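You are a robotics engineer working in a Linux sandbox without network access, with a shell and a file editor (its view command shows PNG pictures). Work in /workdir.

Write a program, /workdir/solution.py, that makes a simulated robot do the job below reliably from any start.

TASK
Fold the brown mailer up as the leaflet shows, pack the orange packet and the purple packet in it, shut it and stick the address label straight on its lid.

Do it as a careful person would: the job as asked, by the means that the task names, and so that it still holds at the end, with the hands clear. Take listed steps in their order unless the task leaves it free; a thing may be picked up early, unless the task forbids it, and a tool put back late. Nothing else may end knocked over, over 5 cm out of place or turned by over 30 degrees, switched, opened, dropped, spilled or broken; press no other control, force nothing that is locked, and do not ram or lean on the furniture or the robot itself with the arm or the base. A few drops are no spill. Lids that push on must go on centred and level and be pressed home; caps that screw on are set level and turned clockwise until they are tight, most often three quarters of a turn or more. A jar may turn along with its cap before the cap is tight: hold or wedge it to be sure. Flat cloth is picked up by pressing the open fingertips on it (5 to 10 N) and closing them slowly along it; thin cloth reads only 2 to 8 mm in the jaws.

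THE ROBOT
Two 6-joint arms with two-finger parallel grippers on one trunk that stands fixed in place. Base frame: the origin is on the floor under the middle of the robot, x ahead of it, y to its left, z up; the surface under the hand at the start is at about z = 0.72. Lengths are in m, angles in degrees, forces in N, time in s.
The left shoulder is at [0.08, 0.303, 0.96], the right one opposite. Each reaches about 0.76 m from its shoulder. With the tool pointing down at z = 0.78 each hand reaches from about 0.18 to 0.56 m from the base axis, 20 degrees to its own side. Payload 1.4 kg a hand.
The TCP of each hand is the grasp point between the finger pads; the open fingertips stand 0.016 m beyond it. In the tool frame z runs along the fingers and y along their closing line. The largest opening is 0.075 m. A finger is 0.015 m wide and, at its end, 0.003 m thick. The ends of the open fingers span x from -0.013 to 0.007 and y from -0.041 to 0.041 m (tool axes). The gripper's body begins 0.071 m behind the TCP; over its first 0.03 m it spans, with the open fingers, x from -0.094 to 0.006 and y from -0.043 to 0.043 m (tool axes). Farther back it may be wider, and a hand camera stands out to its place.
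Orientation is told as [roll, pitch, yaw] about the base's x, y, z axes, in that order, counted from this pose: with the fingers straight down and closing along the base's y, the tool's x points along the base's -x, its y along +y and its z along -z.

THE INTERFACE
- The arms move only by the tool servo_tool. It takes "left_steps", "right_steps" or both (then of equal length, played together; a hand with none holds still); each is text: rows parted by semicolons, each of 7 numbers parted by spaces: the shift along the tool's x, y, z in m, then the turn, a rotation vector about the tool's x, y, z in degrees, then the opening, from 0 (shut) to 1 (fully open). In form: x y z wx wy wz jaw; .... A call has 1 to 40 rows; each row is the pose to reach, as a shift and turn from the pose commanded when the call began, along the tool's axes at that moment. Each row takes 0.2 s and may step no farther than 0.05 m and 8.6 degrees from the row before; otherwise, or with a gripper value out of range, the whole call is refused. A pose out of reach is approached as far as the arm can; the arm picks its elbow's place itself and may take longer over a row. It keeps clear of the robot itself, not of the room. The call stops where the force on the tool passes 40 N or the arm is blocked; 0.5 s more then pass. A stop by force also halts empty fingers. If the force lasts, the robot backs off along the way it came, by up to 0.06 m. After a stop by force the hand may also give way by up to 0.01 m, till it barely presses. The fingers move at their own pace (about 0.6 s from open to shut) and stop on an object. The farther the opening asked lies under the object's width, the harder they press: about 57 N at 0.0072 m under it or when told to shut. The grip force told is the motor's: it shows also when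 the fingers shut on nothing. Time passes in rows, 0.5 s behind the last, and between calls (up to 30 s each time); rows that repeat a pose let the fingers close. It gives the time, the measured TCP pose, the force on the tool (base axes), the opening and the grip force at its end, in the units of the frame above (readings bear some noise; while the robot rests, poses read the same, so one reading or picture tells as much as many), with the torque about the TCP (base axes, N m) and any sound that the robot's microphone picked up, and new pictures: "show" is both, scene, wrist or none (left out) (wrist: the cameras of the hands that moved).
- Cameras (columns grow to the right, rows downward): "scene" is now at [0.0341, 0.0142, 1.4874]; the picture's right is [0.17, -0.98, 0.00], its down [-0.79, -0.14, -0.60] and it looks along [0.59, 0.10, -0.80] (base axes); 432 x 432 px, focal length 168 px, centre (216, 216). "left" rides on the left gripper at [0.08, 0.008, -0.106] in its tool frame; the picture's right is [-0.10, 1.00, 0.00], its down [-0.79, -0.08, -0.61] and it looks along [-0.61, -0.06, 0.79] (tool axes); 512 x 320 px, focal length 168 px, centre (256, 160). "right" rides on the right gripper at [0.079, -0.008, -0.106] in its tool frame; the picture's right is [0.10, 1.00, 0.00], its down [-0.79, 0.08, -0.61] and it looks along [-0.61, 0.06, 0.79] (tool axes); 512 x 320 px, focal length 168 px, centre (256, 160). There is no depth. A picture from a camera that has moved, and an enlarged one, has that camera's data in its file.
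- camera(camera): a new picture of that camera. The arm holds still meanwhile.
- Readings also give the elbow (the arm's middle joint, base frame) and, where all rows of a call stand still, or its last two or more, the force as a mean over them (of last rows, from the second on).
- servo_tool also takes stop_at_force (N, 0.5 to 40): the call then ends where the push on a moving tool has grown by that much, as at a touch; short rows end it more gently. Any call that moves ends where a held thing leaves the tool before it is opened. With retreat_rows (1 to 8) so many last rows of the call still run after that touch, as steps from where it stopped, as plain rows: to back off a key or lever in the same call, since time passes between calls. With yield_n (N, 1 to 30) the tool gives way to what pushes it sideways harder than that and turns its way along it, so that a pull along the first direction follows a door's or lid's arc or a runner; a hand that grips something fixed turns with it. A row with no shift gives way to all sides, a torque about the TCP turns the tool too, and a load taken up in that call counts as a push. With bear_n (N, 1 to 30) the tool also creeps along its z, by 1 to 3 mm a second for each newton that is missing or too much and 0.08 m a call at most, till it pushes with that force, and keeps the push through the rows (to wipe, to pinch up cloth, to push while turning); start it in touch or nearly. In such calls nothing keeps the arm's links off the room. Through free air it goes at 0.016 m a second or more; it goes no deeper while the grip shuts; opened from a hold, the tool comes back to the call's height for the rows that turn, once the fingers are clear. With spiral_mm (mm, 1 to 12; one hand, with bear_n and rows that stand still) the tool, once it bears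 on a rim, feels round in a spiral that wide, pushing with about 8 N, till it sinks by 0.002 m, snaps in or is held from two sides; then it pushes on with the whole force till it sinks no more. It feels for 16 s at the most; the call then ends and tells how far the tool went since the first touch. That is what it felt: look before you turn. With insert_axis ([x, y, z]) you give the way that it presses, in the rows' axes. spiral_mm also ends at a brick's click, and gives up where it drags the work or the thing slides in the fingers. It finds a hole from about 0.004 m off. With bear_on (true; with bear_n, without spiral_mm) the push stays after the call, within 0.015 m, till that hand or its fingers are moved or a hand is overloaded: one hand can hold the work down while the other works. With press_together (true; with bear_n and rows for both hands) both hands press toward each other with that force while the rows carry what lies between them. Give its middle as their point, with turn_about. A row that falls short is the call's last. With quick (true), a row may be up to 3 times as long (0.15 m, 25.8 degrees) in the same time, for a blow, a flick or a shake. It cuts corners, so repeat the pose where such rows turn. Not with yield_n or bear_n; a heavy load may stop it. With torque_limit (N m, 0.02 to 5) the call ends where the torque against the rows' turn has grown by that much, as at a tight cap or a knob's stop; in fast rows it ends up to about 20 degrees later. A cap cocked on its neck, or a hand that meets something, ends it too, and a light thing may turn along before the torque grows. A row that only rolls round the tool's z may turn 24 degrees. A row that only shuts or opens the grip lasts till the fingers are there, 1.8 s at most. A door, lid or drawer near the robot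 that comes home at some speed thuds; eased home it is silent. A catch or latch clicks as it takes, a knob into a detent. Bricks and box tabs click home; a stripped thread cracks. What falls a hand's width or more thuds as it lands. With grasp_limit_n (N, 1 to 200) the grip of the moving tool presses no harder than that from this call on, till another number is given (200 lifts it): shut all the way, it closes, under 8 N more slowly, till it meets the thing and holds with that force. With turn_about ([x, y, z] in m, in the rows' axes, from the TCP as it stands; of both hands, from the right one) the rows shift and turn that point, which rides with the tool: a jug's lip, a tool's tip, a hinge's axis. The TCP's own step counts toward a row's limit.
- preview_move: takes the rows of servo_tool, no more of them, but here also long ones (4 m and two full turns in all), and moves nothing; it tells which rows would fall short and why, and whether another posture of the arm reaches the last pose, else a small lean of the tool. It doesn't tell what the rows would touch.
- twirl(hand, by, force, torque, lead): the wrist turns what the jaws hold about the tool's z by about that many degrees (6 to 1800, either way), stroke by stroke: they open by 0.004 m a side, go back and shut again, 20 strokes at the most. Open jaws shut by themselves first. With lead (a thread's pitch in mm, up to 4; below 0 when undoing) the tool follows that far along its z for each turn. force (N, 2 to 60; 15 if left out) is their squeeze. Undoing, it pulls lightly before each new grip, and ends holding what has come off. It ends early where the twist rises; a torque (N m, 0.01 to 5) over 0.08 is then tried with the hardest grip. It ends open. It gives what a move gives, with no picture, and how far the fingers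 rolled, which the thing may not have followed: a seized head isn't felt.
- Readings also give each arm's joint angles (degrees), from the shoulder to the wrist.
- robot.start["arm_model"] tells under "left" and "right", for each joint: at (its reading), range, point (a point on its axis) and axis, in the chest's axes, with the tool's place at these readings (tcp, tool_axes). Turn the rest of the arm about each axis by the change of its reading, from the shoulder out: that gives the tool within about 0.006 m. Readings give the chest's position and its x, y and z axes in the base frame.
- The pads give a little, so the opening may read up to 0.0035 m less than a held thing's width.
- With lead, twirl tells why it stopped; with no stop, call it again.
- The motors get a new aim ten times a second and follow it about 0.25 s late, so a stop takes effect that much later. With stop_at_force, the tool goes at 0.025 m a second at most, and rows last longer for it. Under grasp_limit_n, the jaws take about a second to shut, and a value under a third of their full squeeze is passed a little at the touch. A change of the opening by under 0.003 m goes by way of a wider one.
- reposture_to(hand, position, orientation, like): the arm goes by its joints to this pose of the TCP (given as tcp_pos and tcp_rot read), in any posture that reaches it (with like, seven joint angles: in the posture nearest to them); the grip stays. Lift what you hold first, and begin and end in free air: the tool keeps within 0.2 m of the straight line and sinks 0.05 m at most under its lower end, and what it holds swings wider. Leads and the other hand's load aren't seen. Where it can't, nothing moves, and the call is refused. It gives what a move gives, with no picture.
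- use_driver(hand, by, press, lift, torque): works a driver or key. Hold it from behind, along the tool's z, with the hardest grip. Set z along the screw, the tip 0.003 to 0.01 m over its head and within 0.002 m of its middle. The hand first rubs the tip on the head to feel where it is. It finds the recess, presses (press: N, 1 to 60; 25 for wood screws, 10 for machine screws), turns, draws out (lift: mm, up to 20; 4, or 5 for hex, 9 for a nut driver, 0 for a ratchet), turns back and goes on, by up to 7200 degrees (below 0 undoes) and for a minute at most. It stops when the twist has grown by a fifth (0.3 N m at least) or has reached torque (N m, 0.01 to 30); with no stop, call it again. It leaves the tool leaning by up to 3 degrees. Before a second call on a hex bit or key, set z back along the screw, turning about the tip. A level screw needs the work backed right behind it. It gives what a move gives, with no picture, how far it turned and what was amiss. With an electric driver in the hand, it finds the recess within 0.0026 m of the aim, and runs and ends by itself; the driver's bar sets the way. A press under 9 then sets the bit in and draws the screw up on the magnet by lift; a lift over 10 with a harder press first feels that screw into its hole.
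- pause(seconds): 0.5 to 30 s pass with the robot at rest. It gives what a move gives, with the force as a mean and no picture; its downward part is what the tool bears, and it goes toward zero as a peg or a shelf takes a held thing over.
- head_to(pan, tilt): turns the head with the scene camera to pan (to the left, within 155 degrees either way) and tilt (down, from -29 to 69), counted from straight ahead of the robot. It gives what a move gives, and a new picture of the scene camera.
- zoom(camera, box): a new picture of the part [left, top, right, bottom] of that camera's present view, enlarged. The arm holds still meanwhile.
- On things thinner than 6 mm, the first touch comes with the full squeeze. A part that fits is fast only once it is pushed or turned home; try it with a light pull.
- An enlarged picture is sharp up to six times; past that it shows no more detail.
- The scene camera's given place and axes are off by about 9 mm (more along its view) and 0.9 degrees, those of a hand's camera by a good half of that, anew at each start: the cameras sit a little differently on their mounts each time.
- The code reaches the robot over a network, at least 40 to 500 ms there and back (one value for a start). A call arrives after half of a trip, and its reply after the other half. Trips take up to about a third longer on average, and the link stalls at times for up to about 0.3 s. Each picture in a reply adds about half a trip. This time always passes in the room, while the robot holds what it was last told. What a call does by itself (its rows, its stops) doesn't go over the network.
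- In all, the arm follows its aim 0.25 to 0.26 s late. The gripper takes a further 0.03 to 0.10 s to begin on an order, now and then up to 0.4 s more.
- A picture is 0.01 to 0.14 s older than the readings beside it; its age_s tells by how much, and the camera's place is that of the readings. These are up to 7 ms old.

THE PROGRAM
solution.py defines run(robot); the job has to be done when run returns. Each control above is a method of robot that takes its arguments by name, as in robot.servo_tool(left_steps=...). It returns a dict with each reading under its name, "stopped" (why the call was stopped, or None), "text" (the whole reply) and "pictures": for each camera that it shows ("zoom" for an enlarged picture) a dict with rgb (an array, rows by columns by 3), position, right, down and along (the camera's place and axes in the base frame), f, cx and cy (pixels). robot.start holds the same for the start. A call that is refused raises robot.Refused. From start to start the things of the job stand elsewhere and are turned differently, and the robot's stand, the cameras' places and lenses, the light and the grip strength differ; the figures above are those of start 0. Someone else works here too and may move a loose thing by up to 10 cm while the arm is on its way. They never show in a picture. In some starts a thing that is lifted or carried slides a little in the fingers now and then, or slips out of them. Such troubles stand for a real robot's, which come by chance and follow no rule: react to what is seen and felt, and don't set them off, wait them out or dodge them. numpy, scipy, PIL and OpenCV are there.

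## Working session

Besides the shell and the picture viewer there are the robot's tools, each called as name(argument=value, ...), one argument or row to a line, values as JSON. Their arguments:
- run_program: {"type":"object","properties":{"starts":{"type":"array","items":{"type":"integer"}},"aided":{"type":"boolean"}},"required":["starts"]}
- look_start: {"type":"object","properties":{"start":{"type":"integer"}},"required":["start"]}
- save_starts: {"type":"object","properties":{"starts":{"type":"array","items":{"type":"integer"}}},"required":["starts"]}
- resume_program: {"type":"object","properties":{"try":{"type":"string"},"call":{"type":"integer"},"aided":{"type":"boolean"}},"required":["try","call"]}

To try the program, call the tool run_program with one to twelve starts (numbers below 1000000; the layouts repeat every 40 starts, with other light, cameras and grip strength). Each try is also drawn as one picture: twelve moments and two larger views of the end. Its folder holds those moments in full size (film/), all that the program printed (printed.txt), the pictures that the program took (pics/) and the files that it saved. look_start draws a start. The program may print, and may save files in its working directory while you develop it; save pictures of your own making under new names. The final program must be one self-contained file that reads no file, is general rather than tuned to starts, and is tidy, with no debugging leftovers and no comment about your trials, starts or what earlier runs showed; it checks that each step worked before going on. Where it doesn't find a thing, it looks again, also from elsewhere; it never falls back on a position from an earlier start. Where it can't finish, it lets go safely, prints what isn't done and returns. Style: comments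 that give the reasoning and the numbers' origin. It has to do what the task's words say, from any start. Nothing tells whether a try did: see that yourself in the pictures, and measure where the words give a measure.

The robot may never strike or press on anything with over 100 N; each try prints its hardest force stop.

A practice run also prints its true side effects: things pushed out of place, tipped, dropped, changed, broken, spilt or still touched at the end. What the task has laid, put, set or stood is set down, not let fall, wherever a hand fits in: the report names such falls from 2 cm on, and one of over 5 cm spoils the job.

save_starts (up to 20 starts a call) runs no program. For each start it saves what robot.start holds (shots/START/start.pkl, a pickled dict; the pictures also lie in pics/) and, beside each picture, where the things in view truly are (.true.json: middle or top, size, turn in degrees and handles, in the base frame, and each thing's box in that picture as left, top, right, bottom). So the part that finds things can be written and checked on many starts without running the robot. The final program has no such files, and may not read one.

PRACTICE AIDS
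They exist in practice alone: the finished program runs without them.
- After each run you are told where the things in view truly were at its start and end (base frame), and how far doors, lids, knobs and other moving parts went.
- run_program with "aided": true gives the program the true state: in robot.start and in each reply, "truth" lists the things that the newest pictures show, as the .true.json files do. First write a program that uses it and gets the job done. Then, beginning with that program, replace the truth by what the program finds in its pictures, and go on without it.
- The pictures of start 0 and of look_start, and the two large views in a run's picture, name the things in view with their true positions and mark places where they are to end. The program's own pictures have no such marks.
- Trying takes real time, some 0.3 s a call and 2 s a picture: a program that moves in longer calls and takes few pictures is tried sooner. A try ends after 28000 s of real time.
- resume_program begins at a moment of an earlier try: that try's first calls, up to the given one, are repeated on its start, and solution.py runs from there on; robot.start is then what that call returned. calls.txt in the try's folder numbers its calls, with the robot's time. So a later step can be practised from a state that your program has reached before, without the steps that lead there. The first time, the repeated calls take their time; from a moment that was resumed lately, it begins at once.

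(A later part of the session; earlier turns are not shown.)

run_program(
  starts=[316,299,306,314,320,337,308,326,289,290,292,293],
  aided=true,
)

```text
start 316: the program ran to its end; ended at 1033 s after 488 calls; force stops 3, the hardest at 44 N; side effects: none; picture: runs/152_start316/film.png
truly, at the start (base frame, m): brown mailer middle [0.39, 0.114, 0.721], turned -97.0 degrees; orange packet middle [0.367, 0.425, 0.728], turned 56.0 degrees; brown mailer inside top [0.394, 0.113, 0.723], turned -97.0 degrees; purple packet middle [0.506, 0.352, 0.728], turned -88.0 degrees; address label middle [0.57, -0.181, 0.795], turned -98.0 degrees; brown mailer right front ear middle [0.3, 0.021, 0.721], turned to -0.0 degrees (shut 90.0, open 0.0); brown mailer right wall top middle [0.373, -0.027, 0.721], turned to 0.0 degrees (shut 90.0, open 0.0); brown mailer right inner wall middle [0.37, -0.057, 0.721], turned to 0.0 degrees (shut 90.0, open 0.0); brown mailer right outer wall middle [0.377, 0.003, 0.721], turned to -0.0 degrees (shut 90.0, open 0.0); brown mailer left inner wall middle [0.411, 0.284, 0.721], turned to 0.0 degrees (shut 90.0, open 0.0); brown mailer front wall middle [0.311, 0.123, 0.721], turned to 0.0 degrees (shut 90.0, open 0.0); brown mailer left wall top middle [0.407, 0.254, 0.721], turned to 0.0 degrees (shut 90.0, open 0.0); brown mailer left front ear middle [0.324, 0.225, 0.721], turned to -0.0 degrees (shut 90.0, open 0.0); brown mailer left outer wall middle [0.403, 0.224, 0.721], turned to -0.0 degrees (shut 90.0, open 0.0); brown mailer right back ear middle [0.456, 0.002, 0.721], turned to 0.0 degrees (shut 90.0, open 0.0); brown mailer left back ear middle [0.48, 0.206, 0.721], turned to 0.0 degrees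 (shut 90.0, open 0.0)
truly, at the end (base frame, m): brown mailer middle [0.4, -0.024, 0.721], turned -66.0 degrees; purple packet middle [0.4, -0.028, 0.747], turned 114.0 degrees; address label middle [0.408, -0.04, 0.776], turned -67.0 degrees; die spring middle [0.31, -0.534, 0.73], turned -90.0 degrees; die spring middle [0.31, -0.586, 0.73], turned -90.0 degrees; side guide middle [0.4, -0.51, 0.728], turned -90.0 degrees; die spring middle [0.31, -0.638, 0.73], turned -90.0 degrees; side guide middle [0.4, -0.56, 0.728], turned -90.0 degrees; pressure bar middle [0.405, -0.62, 0.726], turned -90.0 degrees; die spring middle [0.31, -0.69, 0.73], turned -90.0 degrees; axle cap middle [0.395, 0.684, 0.742], turned 81.0 degrees; feed block middle [0.505, -0.525, 0.738], turned -90.0 degrees; pressure bar middle [0.405, -0.68, 0.726], turned -90.0 degrees; wooden hub middle [0.34, 0.765, 0.746], turned -118.0 degrees; slotted cheek middle [0.52, -0.615, 0.749], turned -90.0 degrees; bobbin cradle middle [0.415, 0.73, 0.73], turned -90.0 degrees
truly, parts that move: brown mailer right front ear turns from 90 (shut) to 0 (open) degrees: -0 at the start, -44.8 to 151.4 on the way, 89.4 at the end; brown mailer right wall top turns from 90 (shut) to 0 (open) degrees: 0 at the start, -0.6 to 99.2 on the way, 85.4 at the end; brown mailer right inner wall turns from 90 (shut) to 0 (open) degrees: 0 at the start, -5.7 to 98.8 on the way, 93.9 at the end; brown mailer right outer wall turns from 90 (shut) to 0 (open) degrees: -0 at the start, -0.1 to 90.4 on the way, 89.5 at the end; brown mailer left inner wall turns from 90 (shut) to 0 (open) degrees: 0 at the start, -5.7 to 108.9 on the way, 96 at the end; brown mailer front wall turns from 90 (shut) to 0 (open) degrees: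 0 at the start, 0 to 150.8 on the way, 89.4 at the end; brown mailer left wall top turns from 90 (shut) to 0 (open) degrees: 0 at the start, -0.3 to 99.2 on the way, 83.2 at the end; brown mailer left front ear turns from 90 (shut) to 0 (open) degrees: -0 at the start, -44.8 to 154.8 on the way, 89.4 at the end

start 299: the program ran to its end; ended at 1357 s after 610 calls; force stops 2, the hardest at 47 N; side effects: none; picture: runs/152_start299/film.png
truly, at the start (base frame, m): brown mailer middle [0.528, 0.09, 0.721], turned 123.0 degrees; orange packet middle [0.692, 0.199, 0.728], turned 155.0 degrees; brown mailer inside top [0.525, 0.088, 0.723], turned 123.0 degrees; purple packet middle [0.624, 0.329, 0.728], turned 163.0 degrees; address label middle [0.464, -0.233, 0.795], turned -91.0 degrees; brown mailer tuck flap middle [0.333, -0.038, 0.721], turned to -0.0 degrees (shut 90.0, open 0.0); brown mailer lid middle [0.395, 0.003, 0.721], turned to -0.0 degrees (shut 90.0, open 0.0); brown mailer right lid wing middle [0.344, 0.08, 0.721], turned to 0.0 degrees (shut 90.0, open 0.0); brown mailer left lid wing middle [0.445, -0.074, 0.721], turned to 0.0 degrees (shut 90.0, open 0.0); brown mailer back wall middle [0.461, 0.046, 0.721], turned to -0.0 degrees (shut 90.0, open 0.0); brown mailer right back ear middle [0.406, 0.133, 0.721], turned to 0.0 degrees (shut 90.0, open 0.0); brown mailer left back ear middle [0.518, -0.039, 0.721], turned to 0.0 degrees (shut 90.0, open 0.0); brown mailer right inner wall middle [0.434, 0.234, 0.721], turned to 0.0 degrees (shut 90.0, open 0.0); brown mailer right wall top middle [0.45, 0.209, 0.721], turned to 0.0 degrees (shut 90.0, open 0.0); brown mailer right outer wall middle [0.467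, 0.183, 0.721], turned to -0.0 degrees (shut 90.0, open 0.0); label feeder middle [0.512, -0.233, 0.757], turned -91.0 degrees
truly, at the end (base frame, m): brown mailer middle [0.422, -0.017, 0.721], turned -62.0 degrees; purple packet middle [0.417, -0.021, 0.747], turned 117.0 degrees; address label middle [0.432, -0.034, 0.776], turned -62.0 degrees; die spring middle [0.41, -0.584, 0.73], turned -90.0 degrees; die spring middle [0.41, -0.636, 0.73], turned -90.0 degrees; pin cap middle [0.43, 0.635, 0.738], turned -47.0 degrees; side guide middle [0.5, -0.56, 0.728], turned -90.0 degrees; die spring middle [0.41, -0.688, 0.73], turned -90.0 degrees; side guide middle [0.5, -0.61, 0.728], turned -90.0 degrees; axle cap middle [0.495, 0.634, 0.742], turned 81.0 degrees; label feeder middle [0.512, -0.233, 0.757], turned -91.0 degrees; die spring middle [0.41, -0.74, 0.73], turned -90.0 degrees; pressure bar middle [0.505, -0.67, 0.726], turned -90.0 degrees; bobbin cradle middle [0.515, 0.68, 0.73], turned -90.0 degrees; feed block middle [0.605, -0.575, 0.738], turned -90.0 degrees; pressure bar middle [0.505, -0.73, 0.726], turned -90.0 degrees
truly, parts that move: brown mailer tuck flap turns from 90 (shut) to 0 (open) degrees: -0 at the start, -1.5 to 123.8 on the way, 85.2 at the end; brown mailer lid turns from 90 (shut) to 0 (open) degrees: -0 at the start, -4.9 to 94 on the way, 94 at the end; brown mailer right lid wing turns from 90 (shut) to 0 (open) degrees: 0 at the start, -0.1 to 156.9 on the way, 93 at the end; brown mailer left lid wing turns from 90 (shut) to 0 (open) degrees: 0 at the start, 0 to 165.5 on the way, 97.6 at the end; brown mailer back wall turns from 90 (shut) to 0 (open) degrees: -0 at the start, -0.1 to 146.4 on the way, 88.6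 at the end; brown mailer right back ear turns from 90 (shut) to 0 (open) degrees: 0 at the start, -23.3 to 151.5 on the way, 89.4 at the end; brown mailer left back ear turns from 90 (shut) to 0 (open) degrees: 0 at the start, -23.3 to 147.6 on the way, 89.4 at the end; brown mailer right inner wall turns from 90 (shut) to 0 (open) degrees: 0 at the start, -2.2 to 106 on the way, 97.6 at the end

start 306: the program ran to its end; ended at 1215 s after 585 calls; force stops 2, the hardest at 40 N; side effects: none; picture: runs/152_start306/film.png
truly, at the start (base frame, m): brown mailer middle [0.487, 0.09, 0.721], turned 57.0 degrees; orange packet middle [0.573, 0.487, 0.728], turned -154.0 degrees; brown mailer inside top [0.484, 0.092, 0.723], turned 57.0 degrees; purple packet middle [0.446, 0.356, 0.728], turned 130.0 degrees; address label middle [0.558, -0.204, 0.795], turned -104.0 degrees; brown mailer right lid wing middle [0.404, 0.253, 0.721], turned to 0.0 degrees (shut 90.0, open 0.0); brown mailer tuck flap middle [0.292, 0.217, 0.721], turned to -0.0 degrees (shut 90.0, open 0.0); brown mailer right back ear middle [0.477, 0.219, 0.721], turned to 0.0 degrees (shut 90.0, open 0.0); brown mailer lid middle [0.354, 0.176, 0.721], turned to -0.0 degrees (shut 90.0, open 0.0); brown mailer left inner wall middle [0.394, -0.055, 0.721], turned to 0.0 degrees (shut 90.0, open 0.0); brown mailer left back ear middle [0.366, 0.046, 0.721], turned to 0.0 degrees (shut 90.0, open 0.0); brown mailer left wall top middle [0.41, -0.029, 0.721], turned to 0.0 degrees (shut 90.0, open 0.0); brown mailer left lid wing middle [0.304, 0.099, 0.721], turned to 0.0 degrees (shut 90.0, open 0.0); brown mailer back wall middle [0.42, 0.133, 0.721], turned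 to -0.0 degrees (shut 90.0, open 0.0); brown mailer left outer wall middle [0.427, -0.003, 0.721], turned to -0.0 degrees (shut 90.0, open 0.0); brown mailer right inner wall middle [0.581, 0.234, 0.721], turned to 0.0 degrees (shut 90.0, open 0.0)
truly, at the end (base frame, m): brown mailer middle [0.39, -0.022, 0.721], turned -69.0 degrees; purple packet middle [0.388, -0.025, 0.747], turned 110.0 degrees; address label middle [0.4, -0.037, 0.776], turned -67.0 degrees; die spring middle [0.36, -0.534, 0.73], turned -90.0 degrees; die spring middle [0.36, -0.586, 0.73], turned -90.0 degrees; side guide middle [0.45, -0.51, 0.728], turned -90.0 degrees; die spring middle [0.36, -0.638, 0.73], turned -90.0 degrees; side guide middle [0.45, -0.56, 0.728], turned -90.0 degrees; die spring middle [0.36, -0.69, 0.73], turned -90.0 degrees; pressure bar middle [0.455, -0.62, 0.726], turned -90.0 degrees; axle cap middle [0.445, 0.684, 0.742], turned 81.0 degrees; pressure bar middle [0.455, -0.68, 0.726], turned -90.0 degrees; feed block middle [0.555, -0.525, 0.738], turned -90.0 degrees; slotted cheek middle [0.57, -0.615, 0.749], turned -90.0 degrees; bobbin cradle middle [0.465, 0.73, 0.73], turned -90.0 degrees; brown mailer right front ear middle [0.391, -0.108, 0.748], turned to 89.4 degrees (shut 90.0, open 0.0)
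truly, parts that move: brown mailer right lid wing turns from 90 (shut) to 0 (open) degrees: 0 at the start, 0 to 164.5 on the way, 94.3 at the end; brown mailer tuck flap turns from 90 (shut) to 0 (open) degrees: -0 at the start, -1.5 to 125.3 on the way, 85 at the end; brown mailer right back ear turns from 90 (shut) to 0 (open) degrees: 0 at the start, -12.2 to 150.1 on the way, 89.4 at the end; brown mailer lid turns from 90 (shut) to 0 (open) degrees: -0 at the start, -4.6 to 94.4 on the way, 94.1 at the end; brown mailer left inner wall turns from 90 (shut) to 0 (open) degrees: 0 at the start, -3.5 to 100.6 on the way, 98.6 at the end; brown mailer left back ear turns from 90 (shut) to 0 (open) degrees: 0 at the start, -12.2 to 146.9 on the way, 89.4 at the end; brown mailer left wall top turns from 90 (shut) to 0 (open) degrees: 0 at the start, -0.3 to 91.4 on the way, 80.6 at the end; brown mailer left lid wing turns from 90 (shut) to 0 (open) degrees: 0 at the start, -0.1 to 165.5 on the way, 95 at the end

start 314: the program ran to its end; ended at 1200 s after 593 calls; force stops 2, the hardest at 50 N; side effects: none; picture: runs/152_start314/film.png
truly, at the start (base frame, m): brown mailer middle [0.456, 0.007, 0.721], turned 66.0 degrees; orange packet middle [0.388, 0.357, 0.728], turned -136.0 degrees; brown mailer inside top [0.452, 0.009, 0.723], turned 66.0 degrees; purple packet middle [0.57, 0.307, 0.728], turned -14.0 degrees; address label middle [0.462, -0.234, 0.795], turned -81.0 degrees; brown mailer left back ear middle [0.342, -0.055, 0.721], turned to 0.0 degrees (shut 90.0, open 0.0); brown mailer left lid wing middle [0.273, -0.012, 0.721], turned to 0.0 degrees (shut 90.0, open 0.0); brown mailer left wall top middle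 [0.398, -0.123, 0.721], turned to 0.0 degrees (shut 90.0, open 0.0); brown mailer left outer wall middle [0.411, -0.094, 0.721], turned to -0.0 degrees (shut 90.0, open 0.0); brown mailer left inner wall middle [0.386, -0.15, 0.721], turned to 0.0 degrees (shut 90.0, open 0.0); brown mailer back wall middle [0.383, 0.04, 0.721], turned to -0.0 degrees (shut 90.0, open 0.0); brown mailer lid middle [0.312, 0.072, 0.721], turned to -0.0 degrees (shut 90.0, open 0.0); brown mailer right lid wing middle [0.349, 0.156, 0.721], turned to 0.0 degrees (shut 90.0, open 0.0); brown mailer tuck flap middle [0.243, 0.102, 0.721], turned to -0.0 degrees (shut 90.0, open 0.0); brown mailer left front ear middle [0.486, -0.119, 0.721], turned to -0.0 degrees (shut 90.0, open 0.0); brown mailer right back ear middle [0.426, 0.133, 0.721], turned to 0.0 degrees (shut 90.0, open 0.0)
truly, at the end (base frame, m): brown mailer middle [0.394, -0.014, 0.721], turned -61.0 degrees; purple packet middle [0.393, -0.017, 0.747], turned -62.0 degrees; address label middle [0.403, -0.03, 0.776], turned -62.0 degrees; die spring middle [0.26, -0.584, 0.73], turned -90.0 degrees; side guide middle [0.35, -0.56, 0.728], turned -90.0 degrees; die spring middle [0.26, -0.636, 0.73], turned -90.0 degrees; side guide middle [0.35, -0.61, 0.728], turned -90.0 degrees; axle cap middle [0.345, 0.634, 0.742], turned 81.0 degrees; feed block middle [0.455, -0.575, 0.738], turned -90.0 degrees; die spring middle [0.26, -0.688, 0.73], turned -90.0 degrees; wooden hub middle [0.29, 0.715, 0.746], turned -118.0 degrees; pressure bar middle [0.355, -0.67, 0.726], turned -90.0 degrees; bobbin cradle middle [0.365, 0.68, 0.73], turned -90.0 degrees; paper bobbin middle [0.42, 0.71, 0.777], turned -118.0 degrees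; die spring middle [0.26, -0.74, 0.73], turned -90.0 degrees; slotted cheek middle [0.47, -0.665, 0.749], turned -90.0 degrees
truly, parts that move: brown mailer left back ear turns from 90 (shut) to 0 (open) degrees: 0 at the start, -22.5 to 150.8 on the way, 89.4 at the end; brown mailer left lid wing turns from 90 (shut) to 0 (open) degrees: 0 at the start, -0.1 to 166.8 on the way, 96.8 at the end; brown mailer left wall top turns from 90 (shut) to 0 (open) degrees: 0 at the start, -0.4 to 99.1 on the way, 83.3 at the end; brown mailer left outer wall turns from 90 (shut) to 0 (open) degrees: -0 at the start, -0 to 91.3 on the way, 89.5 at the end; brown mailer left inner wall turns from 90 (shut) to 0 (open) degrees: 0 at the start, -3 to 99 on the way, 95.9 at the end; brown mailer back wall turns from 90 (shut) to 0 (open) degrees: -0 at the start, -0.2 to 146.1 on the way, 87.8 at the end; brown mailer lid turns from 90 (shut) to 0 (open) degrees: -0 at the start, -5.5 to 94.8 on the way, 94.8 at the end; brown mailer right lid wing turns from 90 (shut) to 0 (open) degrees: 0 at the start, -0.1 to 156.7 on the way, 92.8 at the end

start 320: the program ran to its end; ended at 1116 s after 543 calls; force stops 2, the hardest at 40 N; side effects: none; picture: runs/152_start320/film.png
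truly, at the start (base frame, m): brown mailer middle [0.425, 0.105, 0.721], turned -138.0 degrees; orange packet middle [0.396, 0.525, 0.728], turned -61.0 degrees; brown mailer inside top [0.428, 0.102, 0.723], turned -138.0 degrees; purple packet middle [0.382, 0.354, 0.728], turned 18.0 degrees; address label middle [0.372, -0.267, 0.795], turned -81.0 degrees; brown mailer right inner wall middle [0.296, -0.01, 0.721], turned to 0.0 degrees (shut 90.0, open 0.0); brown mailer right wall top middle [0.319, 0.01, 0.721], turned to 0.0 degrees (shut 90.0, open 0.0); brown mailer right outer wall middle [0.342, 0.031, 0.721], turned to -0.0 degrees (shut 90.0, open 0.0); brown mailer right front ear middle [0.296, 0.095, 0.721], turned to -0.0 degrees (shut 90.0, open 0.0); brown mailer right back ear middle [0.4, -0.022, 0.721], turned to 0.0 degrees (shut 90.0, open 0.0); brown mailer right lid wing middle [0.462, -0.075, 0.721], turned to 0.0 degrees (shut 90.0, open 0.0); brown mailer front wall middle [0.372, 0.164, 0.721], turned to 0.0 degrees (shut 90.0, open 0.0); brown mailer back wall middle [0.478, 0.045, 0.721], turned to -0.0 degrees (shut 90.0, open 0.0); brown mailer left front ear middle [0.449, 0.232, 0.721], turned to -0.0 degrees (shut 90.0, open 0.0); brown mailer lid middle [0.53, -0.014, 0.721], turned to -0.0 degrees (shut 90.0, open 0.0); label feeder middle [0.42, -0.26, 0.757], turned -81.0 degrees
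truly, at the end (base frame, m): brown mailer middle [0.402, -0.019, 0.721], turned -65.0 degrees; orange packet middle [0.404, -0.023, 0.731], turned 115.0 degrees; purple packet middle [0.401, -0.024, 0.747], turned -65.0 degrees; address label middle [0.408, -0.037, 0.776], turned -65.0 degrees; die spring middle [0.26, -0.534, 0.73], turned -90.0 degrees; side guide middle [0.35, -0.51, 0.728], turned -90.0 degrees; die spring middle [0.26, -0.586, 0.73], turned -90.0 degrees; side guide middle [0.35, -0.56, 0.728], turned -90.0 degrees; die spring middle [0.26, -0.638, 0.73], turned -90.0 degrees; pressure bar middle [0.355, -0.62, 0.726], turned -90.0 degrees; feed block middle [0.455, -0.525, 0.738], turned -90.0 degrees; pin cap middle [0.28, 0.685, 0.738], turned -47.0 degrees; die spring middle [0.26, -0.69, 0.73], turned -90.0 degrees; axle cap middle [0.345, 0.684, 0.742], turned 81.0 degrees; label feeder middle [0.42, -0.26, 0.757], turned -81.0 degrees; pressure bar middle [0.355, -0.68, 0.726], turned -90.0 degrees
truly, parts that move: brown mailer right inner wall turns from 90 (shut) to 0 (open) degrees: 0 at the start, -3.2 to 106.2 on the way, 96.5 at the end; brown mailer right wall top turns from 90 (shut) to 0 (open) degrees: 0 at the start, -0.6 to 97.6 on the way, 82.7 at the end; brown mailer right outer wall turns from 90 (shut) to 0 (open) degrees: -0 at the start, -0.2 to 90.5 on the way, 89.5 at the end; brown mailer right front ear turns from 90 (shut) to 0 (open) degrees: -0 at the start, -27.7 to 152 on the way, 89.4 at the end; brown mailer right back ear turns from 90 (shut) to 0 (open) degrees: 0 at the start, -14.9 to 150.3 on the way, 89.4 at the end; brown mailer right lid wing turns from 90 (shut) to 0 (open) degrees: 0 at the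 start, -0.1 to 157 on the way, 92.9 at the end; brown mailer front wall turns from 90 (shut) to 0 (open) degrees: 0 at the start, 0 to 146.2 on the way, 84.3 at the end; brown mailer back wall turns from 90 (shut) to 0 (open) degrees: -0 at the start, -0.1 to 143.3 on the way, 88.7 at the end

start 337: the program ran to its end; ended at 1042 s after 520 calls; force stops 1, the hardest at 40 N; side effects: none; picture: runs/152_start337/film.png
truly, at the start (base frame, m): brown mailer middle [0.335, -0.021, 0.721], turned -108.0 degrees; orange packet middle [0.264, 0.206, 0.728], turned 83.0 degrees; brown mailer inside top [0.338, -0.022, 0.723], turned -108.0 degrees; purple packet middle [0.362, 0.287, 0.728], turned -130.0 degrees; address label middle [0.292, -0.333, 0.795], turned -57.0 degrees; brown mailer right outer wall middle [0.301, -0.127, 0.721], turned to -0.0 degrees (shut 90.0, open 0.0); brown mailer right wall top middle [0.291, -0.156, 0.721], turned to 0.0 degrees (shut 90.0, open 0.0); brown mailer right back ear middle [0.378, -0.143, 0.721], turned to 0.0 degrees (shut 90.0, open 0.0); brown mailer right front ear middle [0.228, -0.095, 0.721], turned to -0.0 degrees (shut 90.0, open 0.0); brown mailer back wall middle [0.411, -0.045, 0.721], turned to -0.0 degrees (shut 90.0, open 0.0); brown mailer front wall middle [0.259, 0.003, 0.721], turned to 0.0 degrees (shut 90.0, open 0.0); brown mailer right inner wall middle [0.282, -0.185, 0.721], turned to 0.0 degrees (shut 90.0, open 0.0); brown mailer right lid wing middle [0.458, -0.157, 0.721], turned to 0.0 degrees (shut 90.0, open 0.0); brown mailer lid middle [0.486, -0.069, 0.721], turned to -0.0 degrees (shut 90.0, open 0.0); brown mailer left outer wall middle [0.368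, 0.085, 0.721], turned to -0.0 degrees (shut 90.0, open 0.0); brown mailer left back ear middle [0.441, 0.053, 0.721], turned to 0.0 degrees (shut 90.0, open 0.0)
truly, at the end (base frame, m): brown mailer middle [0.397, -0.031, 0.721], turned -67.0 degrees; purple packet middle [0.398, -0.036, 0.747], turned 113.0 degrees; address label middle [0.407, -0.048, 0.776], turned -66.0 degrees; axle cap middle [0.295, 0.584, 0.742], turned 81.0 degrees; pin cap middle [0.23, 0.585, 0.738], turned -47.0 degrees; label feeder middle [0.332, -0.307, 0.757], turned -57.0 degrees; side guide middle [0.3, -0.61, 0.728], turned -90.0 degrees; die spring middle [0.21, -0.634, 0.73], turned -90.0 degrees; paper bobbin middle [0.37, 0.66, 0.777], turned -118.0 degrees; bobbin cradle middle [0.315, 0.63, 0.73], turned -90.0 degrees; wooden hub middle [0.24, 0.665, 0.746], turned -118.0 degrees; side guide middle [0.3, -0.66, 0.728], turned -90.0 degrees; die spring middle [0.21, -0.686, 0.73], turned -90.0 degrees; feed block middle [0.405, -0.625, 0.738], turned -90.0 degrees; pressure bar middle [0.305, -0.72, 0.726], turned -90.0 degrees; die spring middle [0.21, -0.738, 0.73], turned -90.0 degrees
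truly, parts that move: brown mailer right outer wall turns from 90 (shut) to 0 (open) degrees: -0 at the start, -0.5 to 90.5 on the way, 89.5 at the end; brown mailer right wall top turns from 90 (shut) to 0 (open) degrees: 0 at the start, -0.6 to 98.9 on the way, 84.5 at the end; brown mailer right back ear turns from 90 (shut) to 0 (open) degrees: 0 at the start, -21.3 to 153.1 on the way, 89.4 at the end; brown mailer right front ear turns from 90 (shut) to 0 (open) degrees: -0 at the start, -32.9 to 153.7 on the way, 89.4 at the end; brown mailer back wall turns from 90 (shut) to 0 (open) degrees: -0 at the start, -0 to 145.5 on the way, 89.5 at the end; brown mailer front wall turns from 90 (shut) to 0 (open) degrees: 0 at the start, 0 to 148 on the way, 87.9 at the end; brown mailer right inner wall turns from 90 (shut) to 0 (open) degrees: 0 at the start, -4.3 to 99.9 on the way, 94.7 at the end; brown mailer right lid wing turns from 90 (shut) to 0 (open) degrees: 0 at the start, 0 to 160.7 on the way, 91.4 at the end

start 308: the program ran to its end; ended at 1139 s after 473 calls; force stops 3, the hardest at 42 N; side effects: none; picture: runs/152_start308/film.png
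truly, at the start (base frame, m): brown mailer middle [0.392, 0.026, 0.721], turned -84.0 degrees; orange packet middle [0.443, 0.39, 0.728], turned 49.0 degrees; brown mailer inside top [0.396, 0.027, 0.723], turned -84.0 degrees; purple packet middle [0.504, 0.242, 0.728], turned -173.0 degrees; address label middle [0.443, -0.29, 0.795], turned -108.0 degrees; brown mailer right front ear middle [0.324, -0.084, 0.721], turned to -0.0 degrees (shut 90.0, open 0.0); brown mailer right outer wall middle [0.403, -0.084, 0.721], turned to -0.0 degrees (shut 90.0, open 0.0); brown mailer right wall top middle [0.406, -0.115, 0.721], turned to 0.0 degrees (shut 90.0, open 0.0); brown mailer right inner wall middle [0.41, -0.145, 0.721], turned to 0.0 degrees (shut 90.0, open 0.0); brown mailer front wall middle [0.312, 0.018, 0.721], turned to 0.0 degrees (shut 90.0, open 0.0); pin cap middle [0.33, 0.635, 0.738], turned -47.0 degrees; brown mailer right back ear middle [0.481, -0.068, 0.721], turned to 0.0 degrees (shut 90.0, open 0.0); brown mailer back wall middle [0.471, 0.035, 0.721], turned to -0.0 degrees (shut 90.0, open 0.0); axle cap middle [0.395, 0.634, 0.742], turned 81.0 degrees; brown mailer left front ear middle [0.303, 0.12, 0.721], turned to -0.0 degrees (shut 90.0, open 0.0); wooden hub middle [0.34, 0.715, 0.746], turned -118.0 degrees
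truly, at the end (base frame, m): brown mailer middle [0.405, -0.022, 0.721], turned -66.0 degrees; purple packet middle [0.404, -0.025, 0.747], turned 114.0 degrees; address label middle [0.412, -0.039, 0.776], turned -67.0 degrees; die spring middle [0.31, -0.584, 0.73], turned -90.0 degrees; pin cap middle [0.33, 0.635, 0.738], turned -47.0 degrees; side guide middle [0.4, -0.56, 0.728], turned -90.0 degrees; die spring middle [0.31, -0.636, 0.73], turned -90.0 degrees; axle cap middle [0.395, 0.634, 0.742], turned 81.0 degrees; side guide middle [0.4, -0.61, 0.728], turned -90.0 degrees; die spring middle [0.31, -0.688, 0.73], turned -90.0 degrees; wooden hub middle [0.34, 0.715, 0.746], turned -118.0 degrees; label feeder middle [0.489, -0.305, 0.757], turned -108.0 degrees; pressure bar middle [0.405, -0.67, 0.726], turned -90.0 degrees; feed block middle [0.505, -0.575, 0.738], turned -90.0 degrees; bobbin cradle middle [0.415, 0.68, 0.73], turned -90.0 degrees; die spring middle [0.31, -0.74, 0.73], turned -90.0 degrees
truly, parts that move: brown mailer right front ear turns from 90 (shut) to 0 (open) degrees: -0 at the start, -31.9 to 152.4 on the way, 89.4 at the end; brown mailer right outer wall turns from 90 (shut) to 0 (open) degrees: -0 at the start, -0.2 to 90.5 on the way, 89.5 at the end; brown mailer right wall top turns from 90 (shut) to 0 (open) degrees: 0 at the start, -0.6 to 98.5 on the way, 83.1 at the end; brown mailer right inner wall turns from 90 (shut) to 0 (open) degrees: 0 at the start, -4.2 to 107.2 on the way, 96.1 at the end; brown mailer front wall turns from 90 (shut) to 0 (open) degrees: 0 at the start, 0 to 147.7 on the way, 86.5 at the end; brown mailer right back ear turns from 90 (shut) to 0 (open) degrees: 0 at the start, -24.7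 to 154.5 on the way, 89.4 at the end; brown mailer back wall turns from 90 (shut) to 0 (open) degrees: -0 at the start, -0.1 to 146.8 on the way, 87.7 at the end; brown mailer left front ear turns from 90 (shut) to 0 (open) degrees: -0 at the start, -31.9 to 162.4 on the way, 89.4 at the end

start 326: the program ran to its end; ended at 1413 s after 604 calls; force stops 1, the hardest at 40 N; side effects: none; picture: runs/152_start326/film.png
truly, at the start (base frame, m): brown mailer middle [0.409, 0.051, 0.721], turned 177.0 degrees; orange packet middle [0.338, 0.323, 0.728], turned 137.0 degrees; brown mailer inside top [0.409, 0.047, 0.723], turned 177.0 degrees; purple packet middle [0.56, 0.264, 0.728], turned 38.0 degrees; address label middle [0.495, -0.254, 0.795], turned -83.0 degrees; brown mailer right lid wing middle [0.309, -0.103, 0.721], turned to 0.0 degrees (shut 90.0, open 0.0); brown mailer right back ear middle [0.302, -0.022, 0.721], turned to 0.0 degrees (shut 90.0, open 0.0); brown mailer lid middle [0.401, -0.107, 0.721], turned to -0.0 degrees (shut 90.0, open 0.0); brown mailer back wall middle [0.405, -0.029, 0.721], turned to -0.0 degrees (shut 90.0, open 0.0); brown mailer tuck flap middle [0.397, -0.182, 0.721], turned to -0.0 degrees (shut 90.0, open 0.0); brown mailer right outer wall middle [0.298, 0.057, 0.721], turned to -0.0 degrees (shut 90.0, open 0.0); brown mailer right front ear middle [0.31, 0.135, 0.721], turned to -0.0 degrees (shut 90.0, open 0.0); brown mailer right wall top middle [0.267, 0.058, 0.721], turned to -0.0 degrees (shut 90.0, open 0.0); brown mailer right inner wall middle [0.237, 0.06, 0.721], turned to -0.0 degrees (shut 90.0, open 0.0); brown mailer left lid wing middle [0.493, -0.112, 0.721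], turned to 0.0 degrees (shut 90.0, open 0.0); brown mailer left back ear middle [0.508, -0.033, 0.721], turned to 0.0 degrees (shut 90.0, open 0.0)
truly, at the end (base frame, m): brown mailer middle [0.4, -0.018, 0.721], turned -66.0 degrees; purple packet middle [0.403, -0.024, 0.747], turned -66.0 degrees; address label middle [0.409, -0.037, 0.776], turned -67.0 degrees; die spring middle [0.31, -0.584, 0.73], turned -90.0 degrees; side guide middle [0.4, -0.56, 0.728], turned -90.0 degrees; die spring middle [0.31, -0.636, 0.73], turned -90.0 degrees; side guide middle [0.4, -0.61, 0.728], turned -90.0 degrees; axle cap middle [0.395, 0.634, 0.742], turned 81.0 degrees; die spring middle [0.31, -0.688, 0.73], turned -90.0 degrees; wooden hub middle [0.34, 0.715, 0.746], turned -118.0 degrees; pressure bar middle [0.405, -0.67, 0.726], turned -90.0 degrees; feed block middle [0.505, -0.575, 0.738], turned -90.0 degrees; die spring middle [0.31, -0.74, 0.73], turned -90.0 degrees; bobbin cradle middle [0.415, 0.68, 0.73], turned -90.0 degrees; paper bobbin middle [0.47, 0.71, 0.777], turned -118.0 degrees; pressure bar middle [0.405, -0.73, 0.726], turned -90.0 degrees
truly, parts that move: brown mailer right lid wing turns from 90 (shut) to 0 (open) degrees: 0 at the start, 0 to 158.7 on the way, 91 at the end; brown mailer right back ear turns from 90 (shut) to 0 (open) degrees: 0 at the start, -17.1 to 149.2 on the way, 89.4 at the end; brown mailer lid turns from 90 (shut) to 0 (open) degrees: -0 at the start, -4.8 to 93.8 on the way, 93.7 at the end; brown mailer back wall turns from 90 (shut) to 0 (open) degrees: -0 at the start, -0.2 to 143.9 on the way, 88.9 at the end; brown mailer tuck flap turns from 90 (shut) to 0 (open) degrees: -0 at the start, -0.9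 to 116.8 on the way, 85.4 at the end; brown mailer right outer wall turns from 90 (shut) to 0 (open) degrees: -0 at the start, -0.2 to 90.5 on the way, 89.5 at the end; brown mailer right front ear turns from 90 (shut) to 0 (open) degrees: -0 at the start, -29.8 to 152.2 on the way, 89.4 at the end; brown mailer right wall top turns from 90 (shut) to 0 (open) degrees: -0 at the start, -0.6 to 97.8 on the way, 81 at the end

start 289: the program ran to its end; ended at 1181 s after 554 calls; force stops 3, the hardest at 44 N; side effects: none; picture: runs/152_start289/film.png
truly, at the start (base frame, m): brown mailer middle [0.529, 0.116, 0.721], turned 66.0 degrees; orange packet middle [0.358, 0.354, 0.728], turned 150.0 degrees; brown mailer inside top [0.525, 0.118, 0.723], turned 66.0 degrees; purple packet middle [0.515, 0.419, 0.728], turned 177.0 degrees; address label middle [0.429, -0.281, 0.795], turned -101.0 degrees; brown mailer left inner wall middle [0.46, -0.042, 0.721], turned to 0.0 degrees (shut 90.0, open 0.0); brown mailer left back ear middle [0.416, 0.053, 0.721], turned to 0.0 degrees (shut 90.0, open 0.0); brown mailer left wall top middle [0.472, -0.014, 0.721], turned to 0.0 degrees (shut 90.0, open 0.0); brown mailer left lid wing middle [0.346, 0.096, 0.721], turned to 0.0 degrees (shut 90.0, open 0.0); brown mailer left outer wall middle [0.485, 0.014, 0.721], turned to -0.0 degrees (shut 90.0, open 0.0); brown mailer tuck flap middle [0.316, 0.209, 0.721], turned to -0.0 degrees (shut 90.0, open 0.0); brown mailer lid middle [0.384, 0.179, 0.721], turned to -0.0 degrees (shut 90.0, open 0.0); brown mailer left front ear middle [0.56, -0.01, 0.721], turned to -0.0 degrees (shut 90.0, open 0.0); label feeder middle [0.476,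 -0.29, 0.757], turned -101.0 degrees; brown mailer back wall middle [0.456, 0.148, 0.721], turned to -0.0 degrees (shut 90.0, open 0.0); brown mailer right lid wing middle [0.42, 0.264, 0.721], turned to 0.0 degrees (shut 90.0, open 0.0)
truly, at the end (base frame, m): brown mailer middle [0.406, -0.02, 0.721], turned -66.0 degrees; purple packet middle [0.405, -0.024, 0.747], turned 114.0 degrees; address label middle [0.413, -0.037, 0.776], turned -67.0 degrees; die spring middle [0.31, -0.584, 0.73], turned -90.0 degrees; side guide middle [0.4, -0.56, 0.728], turned -90.0 degrees; die spring middle [0.31, -0.636, 0.73], turned -90.0 degrees; axle cap middle [0.395, 0.634, 0.742], turned 81.0 degrees; side guide middle [0.4, -0.61, 0.728], turned -90.0 degrees; die spring middle [0.31, -0.688, 0.73], turned -90.0 degrees; label feeder middle [0.476, -0.29, 0.757], turned -101.0 degrees; wooden hub middle [0.34, 0.715, 0.746], turned -118.0 degrees; pressure bar middle [0.405, -0.67, 0.726], turned -90.0 degrees; feed block middle [0.505, -0.575, 0.738], turned -90.0 degrees; bobbin cradle middle [0.415, 0.68, 0.73], turned -90.0 degrees; die spring middle [0.31, -0.74, 0.73], turned -90.0 degrees; paper bobbin middle [0.47, 0.71, 0.777], turned -118.0 degrees
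truly, parts that move: brown mailer left inner wall turns from 90 (shut) to 0 (open) degrees: 0 at the start, -5.6 to 102 on the way, 97.9 at the end; brown mailer left back ear turns from 90 (shut) to 0 (open) degrees: 0 at the start, -27.8 to 148.2 on the way, 89.4 at the end; brown mailer left wall top turns from 90 (shut) to 0 (open) degrees: 0 at the start, -0.5 to 99.1 on the way, 81.3 at the end; brown mailer left lid wing turns from 90 (shut) to 0 (open) degrees: 0 at the start, -0.1 to 166.5 on the way, 98.8 at the end; brown mailer left outer wall turns from 90 (shut) to 0 (open) degrees: -0 at the start, -0.1 to 90.8 on the way, 89.5 at the end; brown mailer tuck flap turns from 90 (shut) to 0 (open) degrees: -0 at the start, -0.5 to 117.1 on the way, 85.5 at the end; brown mailer lid turns from 90 (shut) to 0 (open) degrees: -0 at the start, -5.5 to 93.9 on the way, 93.7 at the end; brown mailer left front ear turns from 90 (shut) to 0 (open) degrees: -0 at the start, -30.1 to 157.3 on the way, 89.4 at the end

start 290: the program ran to its end; ended at 1252 s after 582 calls; force stops 1, the hardest at 40 N; side effects: none; picture: runs/152_start290/film.png
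truly, at the start (base frame, m): brown mailer middle [0.441, 0.053, 0.721], turned 97.0 degrees; orange packet middle [0.443, 0.347, 0.728], turned -180.0 degrees; brown mailer inside top [0.438, 0.053, 0.723], turned 97.0 degrees; purple packet middle [0.589, 0.345, 0.728], turned -81.0 degrees; address label middle [0.399, -0.322, 0.795], turned -67.0 degrees; brown mailer right inner wall middle [0.421, 0.224, 0.721], turned to 0.0 degrees (shut 90.0, open 0.0); brown mailer right wall top middle [0.424, 0.194, 0.721], turned to 0.0 degrees (shut 90.0, open 0.0); brown mailer right outer wall middle [0.428, 0.163, 0.721], turned to -0.0 degrees (shut 90.0, open 0.0); brown mailer right back ear middle [0.351, 0.146, 0.721], turned to 0.0 degrees (shut 90.0, open 0.0); brown mailer right front ear middle [0.507, 0.165, 0.721], turned to -0.0 degrees (shut 90.0, open 0.0); brown mailer left lid wing middle [0.295, -0.057, 0.721], turned to 0.0 degrees (shut 90.0, open 0.0); brown mailer left back ear middle [0.376, -0.058, 0.721], turned to 0.0 degrees (shut 90.0, open 0.0); brown mailer right lid wing middle [0.272, 0.125, 0.721], turned to 0.0 degrees (shut 90.0, open 0.0); brown mailer back wall middle [0.362, 0.043, 0.721], turned to -0.0 degrees (shut 90.0, open 0.0); brown mailer left wall top middle [0.459, -0.088, 0.721], turned to 0.0 degrees (shut 90.0, open 0.0); brown mailer left outer wall middle [0.455, -0.057, 0.721], turned to -0.0 degrees (shut 90.0, open 0.0)
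truly, at the end (base frame, m): brown mailer middle [0.401, -0.002, 0.721], turned -66.0 degrees; purple packet middle [0.399, -0.004, 0.747], turned -66.0 degrees; address label middle [0.409, -0.019, 0.776], turned -66.0 degrees; die spring middle [0.36, -0.584, 0.73], turned -90.0 degrees; label feeder middle [0.443, -0.303, 0.757], turned -67.0 degrees; die spring middle [0.36, -0.636, 0.73], turned -90.0 degrees; pin cap middle [0.38, 0.635, 0.738], turned -47.0 degrees; side guide middle [0.45, -0.56, 0.728], turned -90.0 degrees; side guide middle [0.45, -0.61, 0.728], turned -90.0 degrees; die spring middle [0.36, -0.688, 0.73], turned -90.0 degrees; axle cap middle [0.445, 0.634, 0.742], turned 81.0 degrees; pressure bar middle [0.455, -0.67, 0.726], turned -90.0 degrees; die spring middle [0.36, -0.74, 0.73], turned -90.0 degrees; feed block middle [0.555, -0.575, 0.738], turned -90.0 degrees; bobbin cradle middle [0.465, 0.68, 0.73], turned -90.0 degrees; pressure bar middle [0.455, -0.73, 0.726], turned -90.0 degrees
truly, parts that move: brown mailer right inner wall turns from 90 (shut) to 0 (open) degrees: 0 at the start, -3.3 to 100.7 on the way, 95.9 at the end; brown mailer right wall top turns from 90 (shut) to 0 (open) degrees: 0 at the start, -0.6 to 99 on the way, 83.3 at the end; brown mailer right outer wall turns from 90 (shut) to 0 (open) degrees: -0 at the start, -0.3 to 90.5 on the way, 89.5 at the end; brown mailer right back ear turns from 90 (shut) to 0 (open) degrees: 0 at the start, -27.8 to 152.5 on the way, 89.4 at the end; brown mailer right front ear turns from 90 (shut) to 0 (open) degrees: -0 at the start, -26 to 152.9 on the way, 89.4 at the end; brown mailer left lid wing turns from 90 (shut) to 0 (open) degrees: 0 at the start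, -0.7 to 161.3 on the way, 92.8 at the end; brown mailer left back ear turns from 90 (shut) to 0 (open) degrees: 0 at the start, -27.8 to 146.2 on the way, 89.4 at the end; brown mailer right lid wing turns from 90 (shut) to 0 (open) degrees: 0 at the start, -0.1 to 159.4 on the way, 91.9 at the end

start 292: the program ran to its end; ended at 1290 s after 567 calls; force stops 2, the hardest at 43 N; side effects: none; picture: runs/152_start292/film.png
truly, at the start (base frame, m): brown mailer middle [0.454, -0.031, 0.721], turned 34.0 degrees; orange packet middle [0.355, 0.31, 0.728], turned -37.0 degrees; brown mailer inside top [0.452, -0.028, 0.723], turned 34.0 degrees; purple packet middle [0.492, 0.301, 0.728], turned -68.0 degrees; address label middle [0.44, -0.312, 0.795], turned -61.0 degrees; brown mailer left wall top middle [0.336, -0.109, 0.721], turned to 0.0 degrees (shut 90.0, open 0.0); brown mailer left inner wall middle [0.31, -0.126, 0.721], turned to 0.0 degrees (shut 90.0, open 0.0); brown mailer left outer wall middle [0.361, -0.092, 0.721], turned to -0.0 degrees (shut 90.0, open 0.0); brown mailer left back ear middle [0.325, -0.022, 0.721], turned to 0.0 degrees (shut 90.0, open 0.0); brown mailer left front ear middle [0.412, -0.153, 0.721], turned to -0.0 degrees (shut 90.0, open 0.0); brown mailer left lid wing middle [0.289, 0.051, 0.721], turned to 0.0 degrees (shut 90.0, open 0.0); brown mailer back wall middle [0.41, 0.036, 0.721], turned to -0.0 degrees (shut 90.0, open 0.0); brown mailer front wall middle [0.498, -0.098, 0.721], turned to 0.0 degrees (shut 90.0, open 0.0); brown mailer tuck flap middle [0.325, 0.163, 0.721], turned to -0.0 degrees (shut 90.0, open 0.0); brown mailer lid middle [0.366, 0.101, 0.721],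 turned to -0.0 degrees (shut 90.0, open 0.0); label feeder middle [0.482, -0.288, 0.757], turned -61.0 degrees
truly, at the end (base frame, m): brown mailer middle [0.401, -0.013, 0.721], turned -68.0 degrees; purple packet middle [0.402, -0.017, 0.747], turned -68.0 degrees; address label middle [0.409, -0.031, 0.776], turned -66.0 degrees; pin cap middle [0.33, 0.585, 0.738], turned -47.0 degrees; axle cap middle [0.395, 0.584, 0.742], turned 81.0 degrees; die spring middle [0.31, -0.634, 0.73], turned -90.0 degrees; wooden hub middle [0.34, 0.665, 0.746], turned -118.0 degrees; side guide middle [0.4, -0.61, 0.728], turned -90.0 degrees; die spring middle [0.31, -0.686, 0.73], turned -90.0 degrees; bobbin cradle middle [0.415, 0.63, 0.73], turned -90.0 degrees; side guide middle [0.4, -0.66, 0.728], turned -90.0 degrees; paper bobbin middle [0.47, 0.66, 0.777], turned -118.0 degrees; label feeder middle [0.482, -0.288, 0.757], turned -61.0 degrees; die spring middle [0.31, -0.738, 0.73], turned -90.0 degrees; feed block middle [0.505, -0.625, 0.738], turned -90.0 degrees; pressure bar middle [0.405, -0.72, 0.726], turned -90.0 degrees
truly, parts that move: brown mailer left wall top turns from 90 (shut) to 0 (open) degrees: 0 at the start, -0.4 to 98.3 on the way, 83.8 at the end; brown mailer left inner wall turns from 90 (shut) to 0 (open) degrees: 0 at the start, -1.4 to 99 on the way, 95.4 at the end; brown mailer left outer wall turns from 90 (shut) to 0 (open) degrees: -0 at the start, -0.1 to 91.1 on the way, 89.5 at the end; brown mailer left back ear turns from 90 (shut) to 0 (open) degrees: 0 at the start, -25.9 to 147 on the way, 89.4 at the end; brown mailer left front ear turns from 90 (shut) to 0 (open) degrees: -0 at the start, -26.3 to 165.8 on the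 way, 89.5 at the end; brown mailer left lid wing turns from 90 (shut) to 0 (open) degrees: 0 at the start, -0.1 to 165.9 on the way, 97.6 at the end; brown mailer back wall turns from 90 (shut) to 0 (open) degrees: -0 at the start, -0.2 to 147.2 on the way, 88.5 at the end; brown mailer front wall turns from 90 (shut) to 0 (open) degrees: 0 at the start, 0 to 145.7 on the way, 85.6 at the end

start 293: the program ran to its end; ended at 1093 s after 519 calls; force stops 0; side effects: none; picture: runs/152_start293/film.png
truly, at the start (base frame, m): brown mailer middle [0.344, -0.01, 0.721], turned -70.0 degrees; orange packet middle [0.4, 0.353, 0.728], turned -8.0 degrees; brown mailer inside top [0.347, -0.009, 0.723], turned -70.0 degrees; purple packet middle [0.435, 0.238, 0.728], turned -112.0 degrees; address label middle [0.508, -0.332, 0.795], turned -69.0 degrees; brown mailer left inner wall middle [0.286, 0.152, 0.721], turned to 0.0 degrees (shut 90.0, open 0.0); brown mailer left wall top middle [0.296, 0.124, 0.721], turned to 0.0 degrees (shut 90.0, open 0.0); brown mailer left outer wall middle [0.306, 0.095, 0.721], turned to -0.0 degrees (shut 90.0, open 0.0); brown mailer left front ear middle [0.235, 0.06, 0.721], turned to -0.0 degrees (shut 90.0, open 0.0); brown mailer left back ear middle [0.383, 0.113, 0.721], turned to 0.0 degrees (shut 90.0, open 0.0); pin cap middle [0.28, 0.535, 0.738], turned -47.0 degrees; brown mailer right front ear middle [0.304, -0.133, 0.721], turned to -0.0 degrees (shut 90.0, open 0.0); brown mailer right outer wall middle [0.381, -0.115, 0.721], turned to -0.0 degrees (shut 90.0, open 0.0); brown mailer right wall top middle [0.391, -0.144, 0.721], turned to 0.0 degrees (shut 90.0, open 0.0);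 axle cap middle [0.345, 0.534, 0.742], turned 81.0 degrees; brown mailer front wall middle [0.269, -0.037, 0.721], turned to 0.0 degrees (shut 90.0, open 0.0)
truly, at the end (base frame, m): brown mailer middle [0.384, -0.006, 0.721], turned -66.0 degrees; purple packet middle [0.385, -0.01, 0.747], turned 114.0 degrees; address label middle [0.392, -0.024, 0.776], turned -66.0 degrees; pin cap middle [0.28, 0.535, 0.738], turned -47.0 degrees; axle cap middle [0.345, 0.534, 0.742], turned 81.0 degrees; wooden hub middle [0.29, 0.615, 0.746], turned -118.0 degrees; bobbin cradle middle [0.365, 0.58, 0.73], turned -90.0 degrees; paper bobbin middle [0.42, 0.61, 0.777], turned -118.0 degrees; die spring middle [0.26, -0.684, 0.73], turned -90.0 degrees; side guide middle [0.35, -0.66, 0.728], turned -90.0 degrees; side guide middle [0.35, -0.71, 0.728], turned -90.0 degrees; die spring middle [0.26, -0.736, 0.73], turned -90.0 degrees; feed block middle [0.455, -0.675, 0.738], turned -90.0 degrees; label feeder middle [0.553, -0.315, 0.757], turned -69.0 degrees; die spring middle [0.26, -0.788, 0.73], turned -90.0 degrees; pressure bar middle [0.355, -0.77, 0.726], turned -90.0 degrees
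truly, parts that move: brown mailer left inner wall turns from 90 (shut) to 0 (open) degrees: 0 at the start, -3.4 to 99.6 on the way, 97.4 at the end; brown mailer left wall top turns from 90 (shut) to 0 (open) degrees: 0 at the start, -0.3 to 97.3 on the way, 81.8 at the end; brown mailer left outer wall turns from 90 (shut) to 0 (open) degrees: -0 at the start, -0 to 91.2 on the way, 89.5 at the end; brown mailer left front ear turns from 90 (shut) to 0 (open) degrees: -0 at the start, -28.6 to 156.8 on the way, 89.4 at the end; brown mailer left back ear turns from 90 (shut) to 0 (open) degrees: 0 at the start, -19.6 to 145.8 on the way, 89.4 at the end; brown mailer right front ear turns from 90 (shut) to 0 (open) degrees: -0 at the start, -28.6 to 151.9 on the way, 89.4 at the end; brown mailer right outer wall turns from 90 (shut) to 0 (open) degrees: -0 at the start, -0.6 to 90.5 on the way, 89.5 at the end; brown mailer right wall top turns from 90 (shut) to 0 (open) degrees: 0 at the start, -0.6 to 97.8 on the way, 82.6 at the end
```

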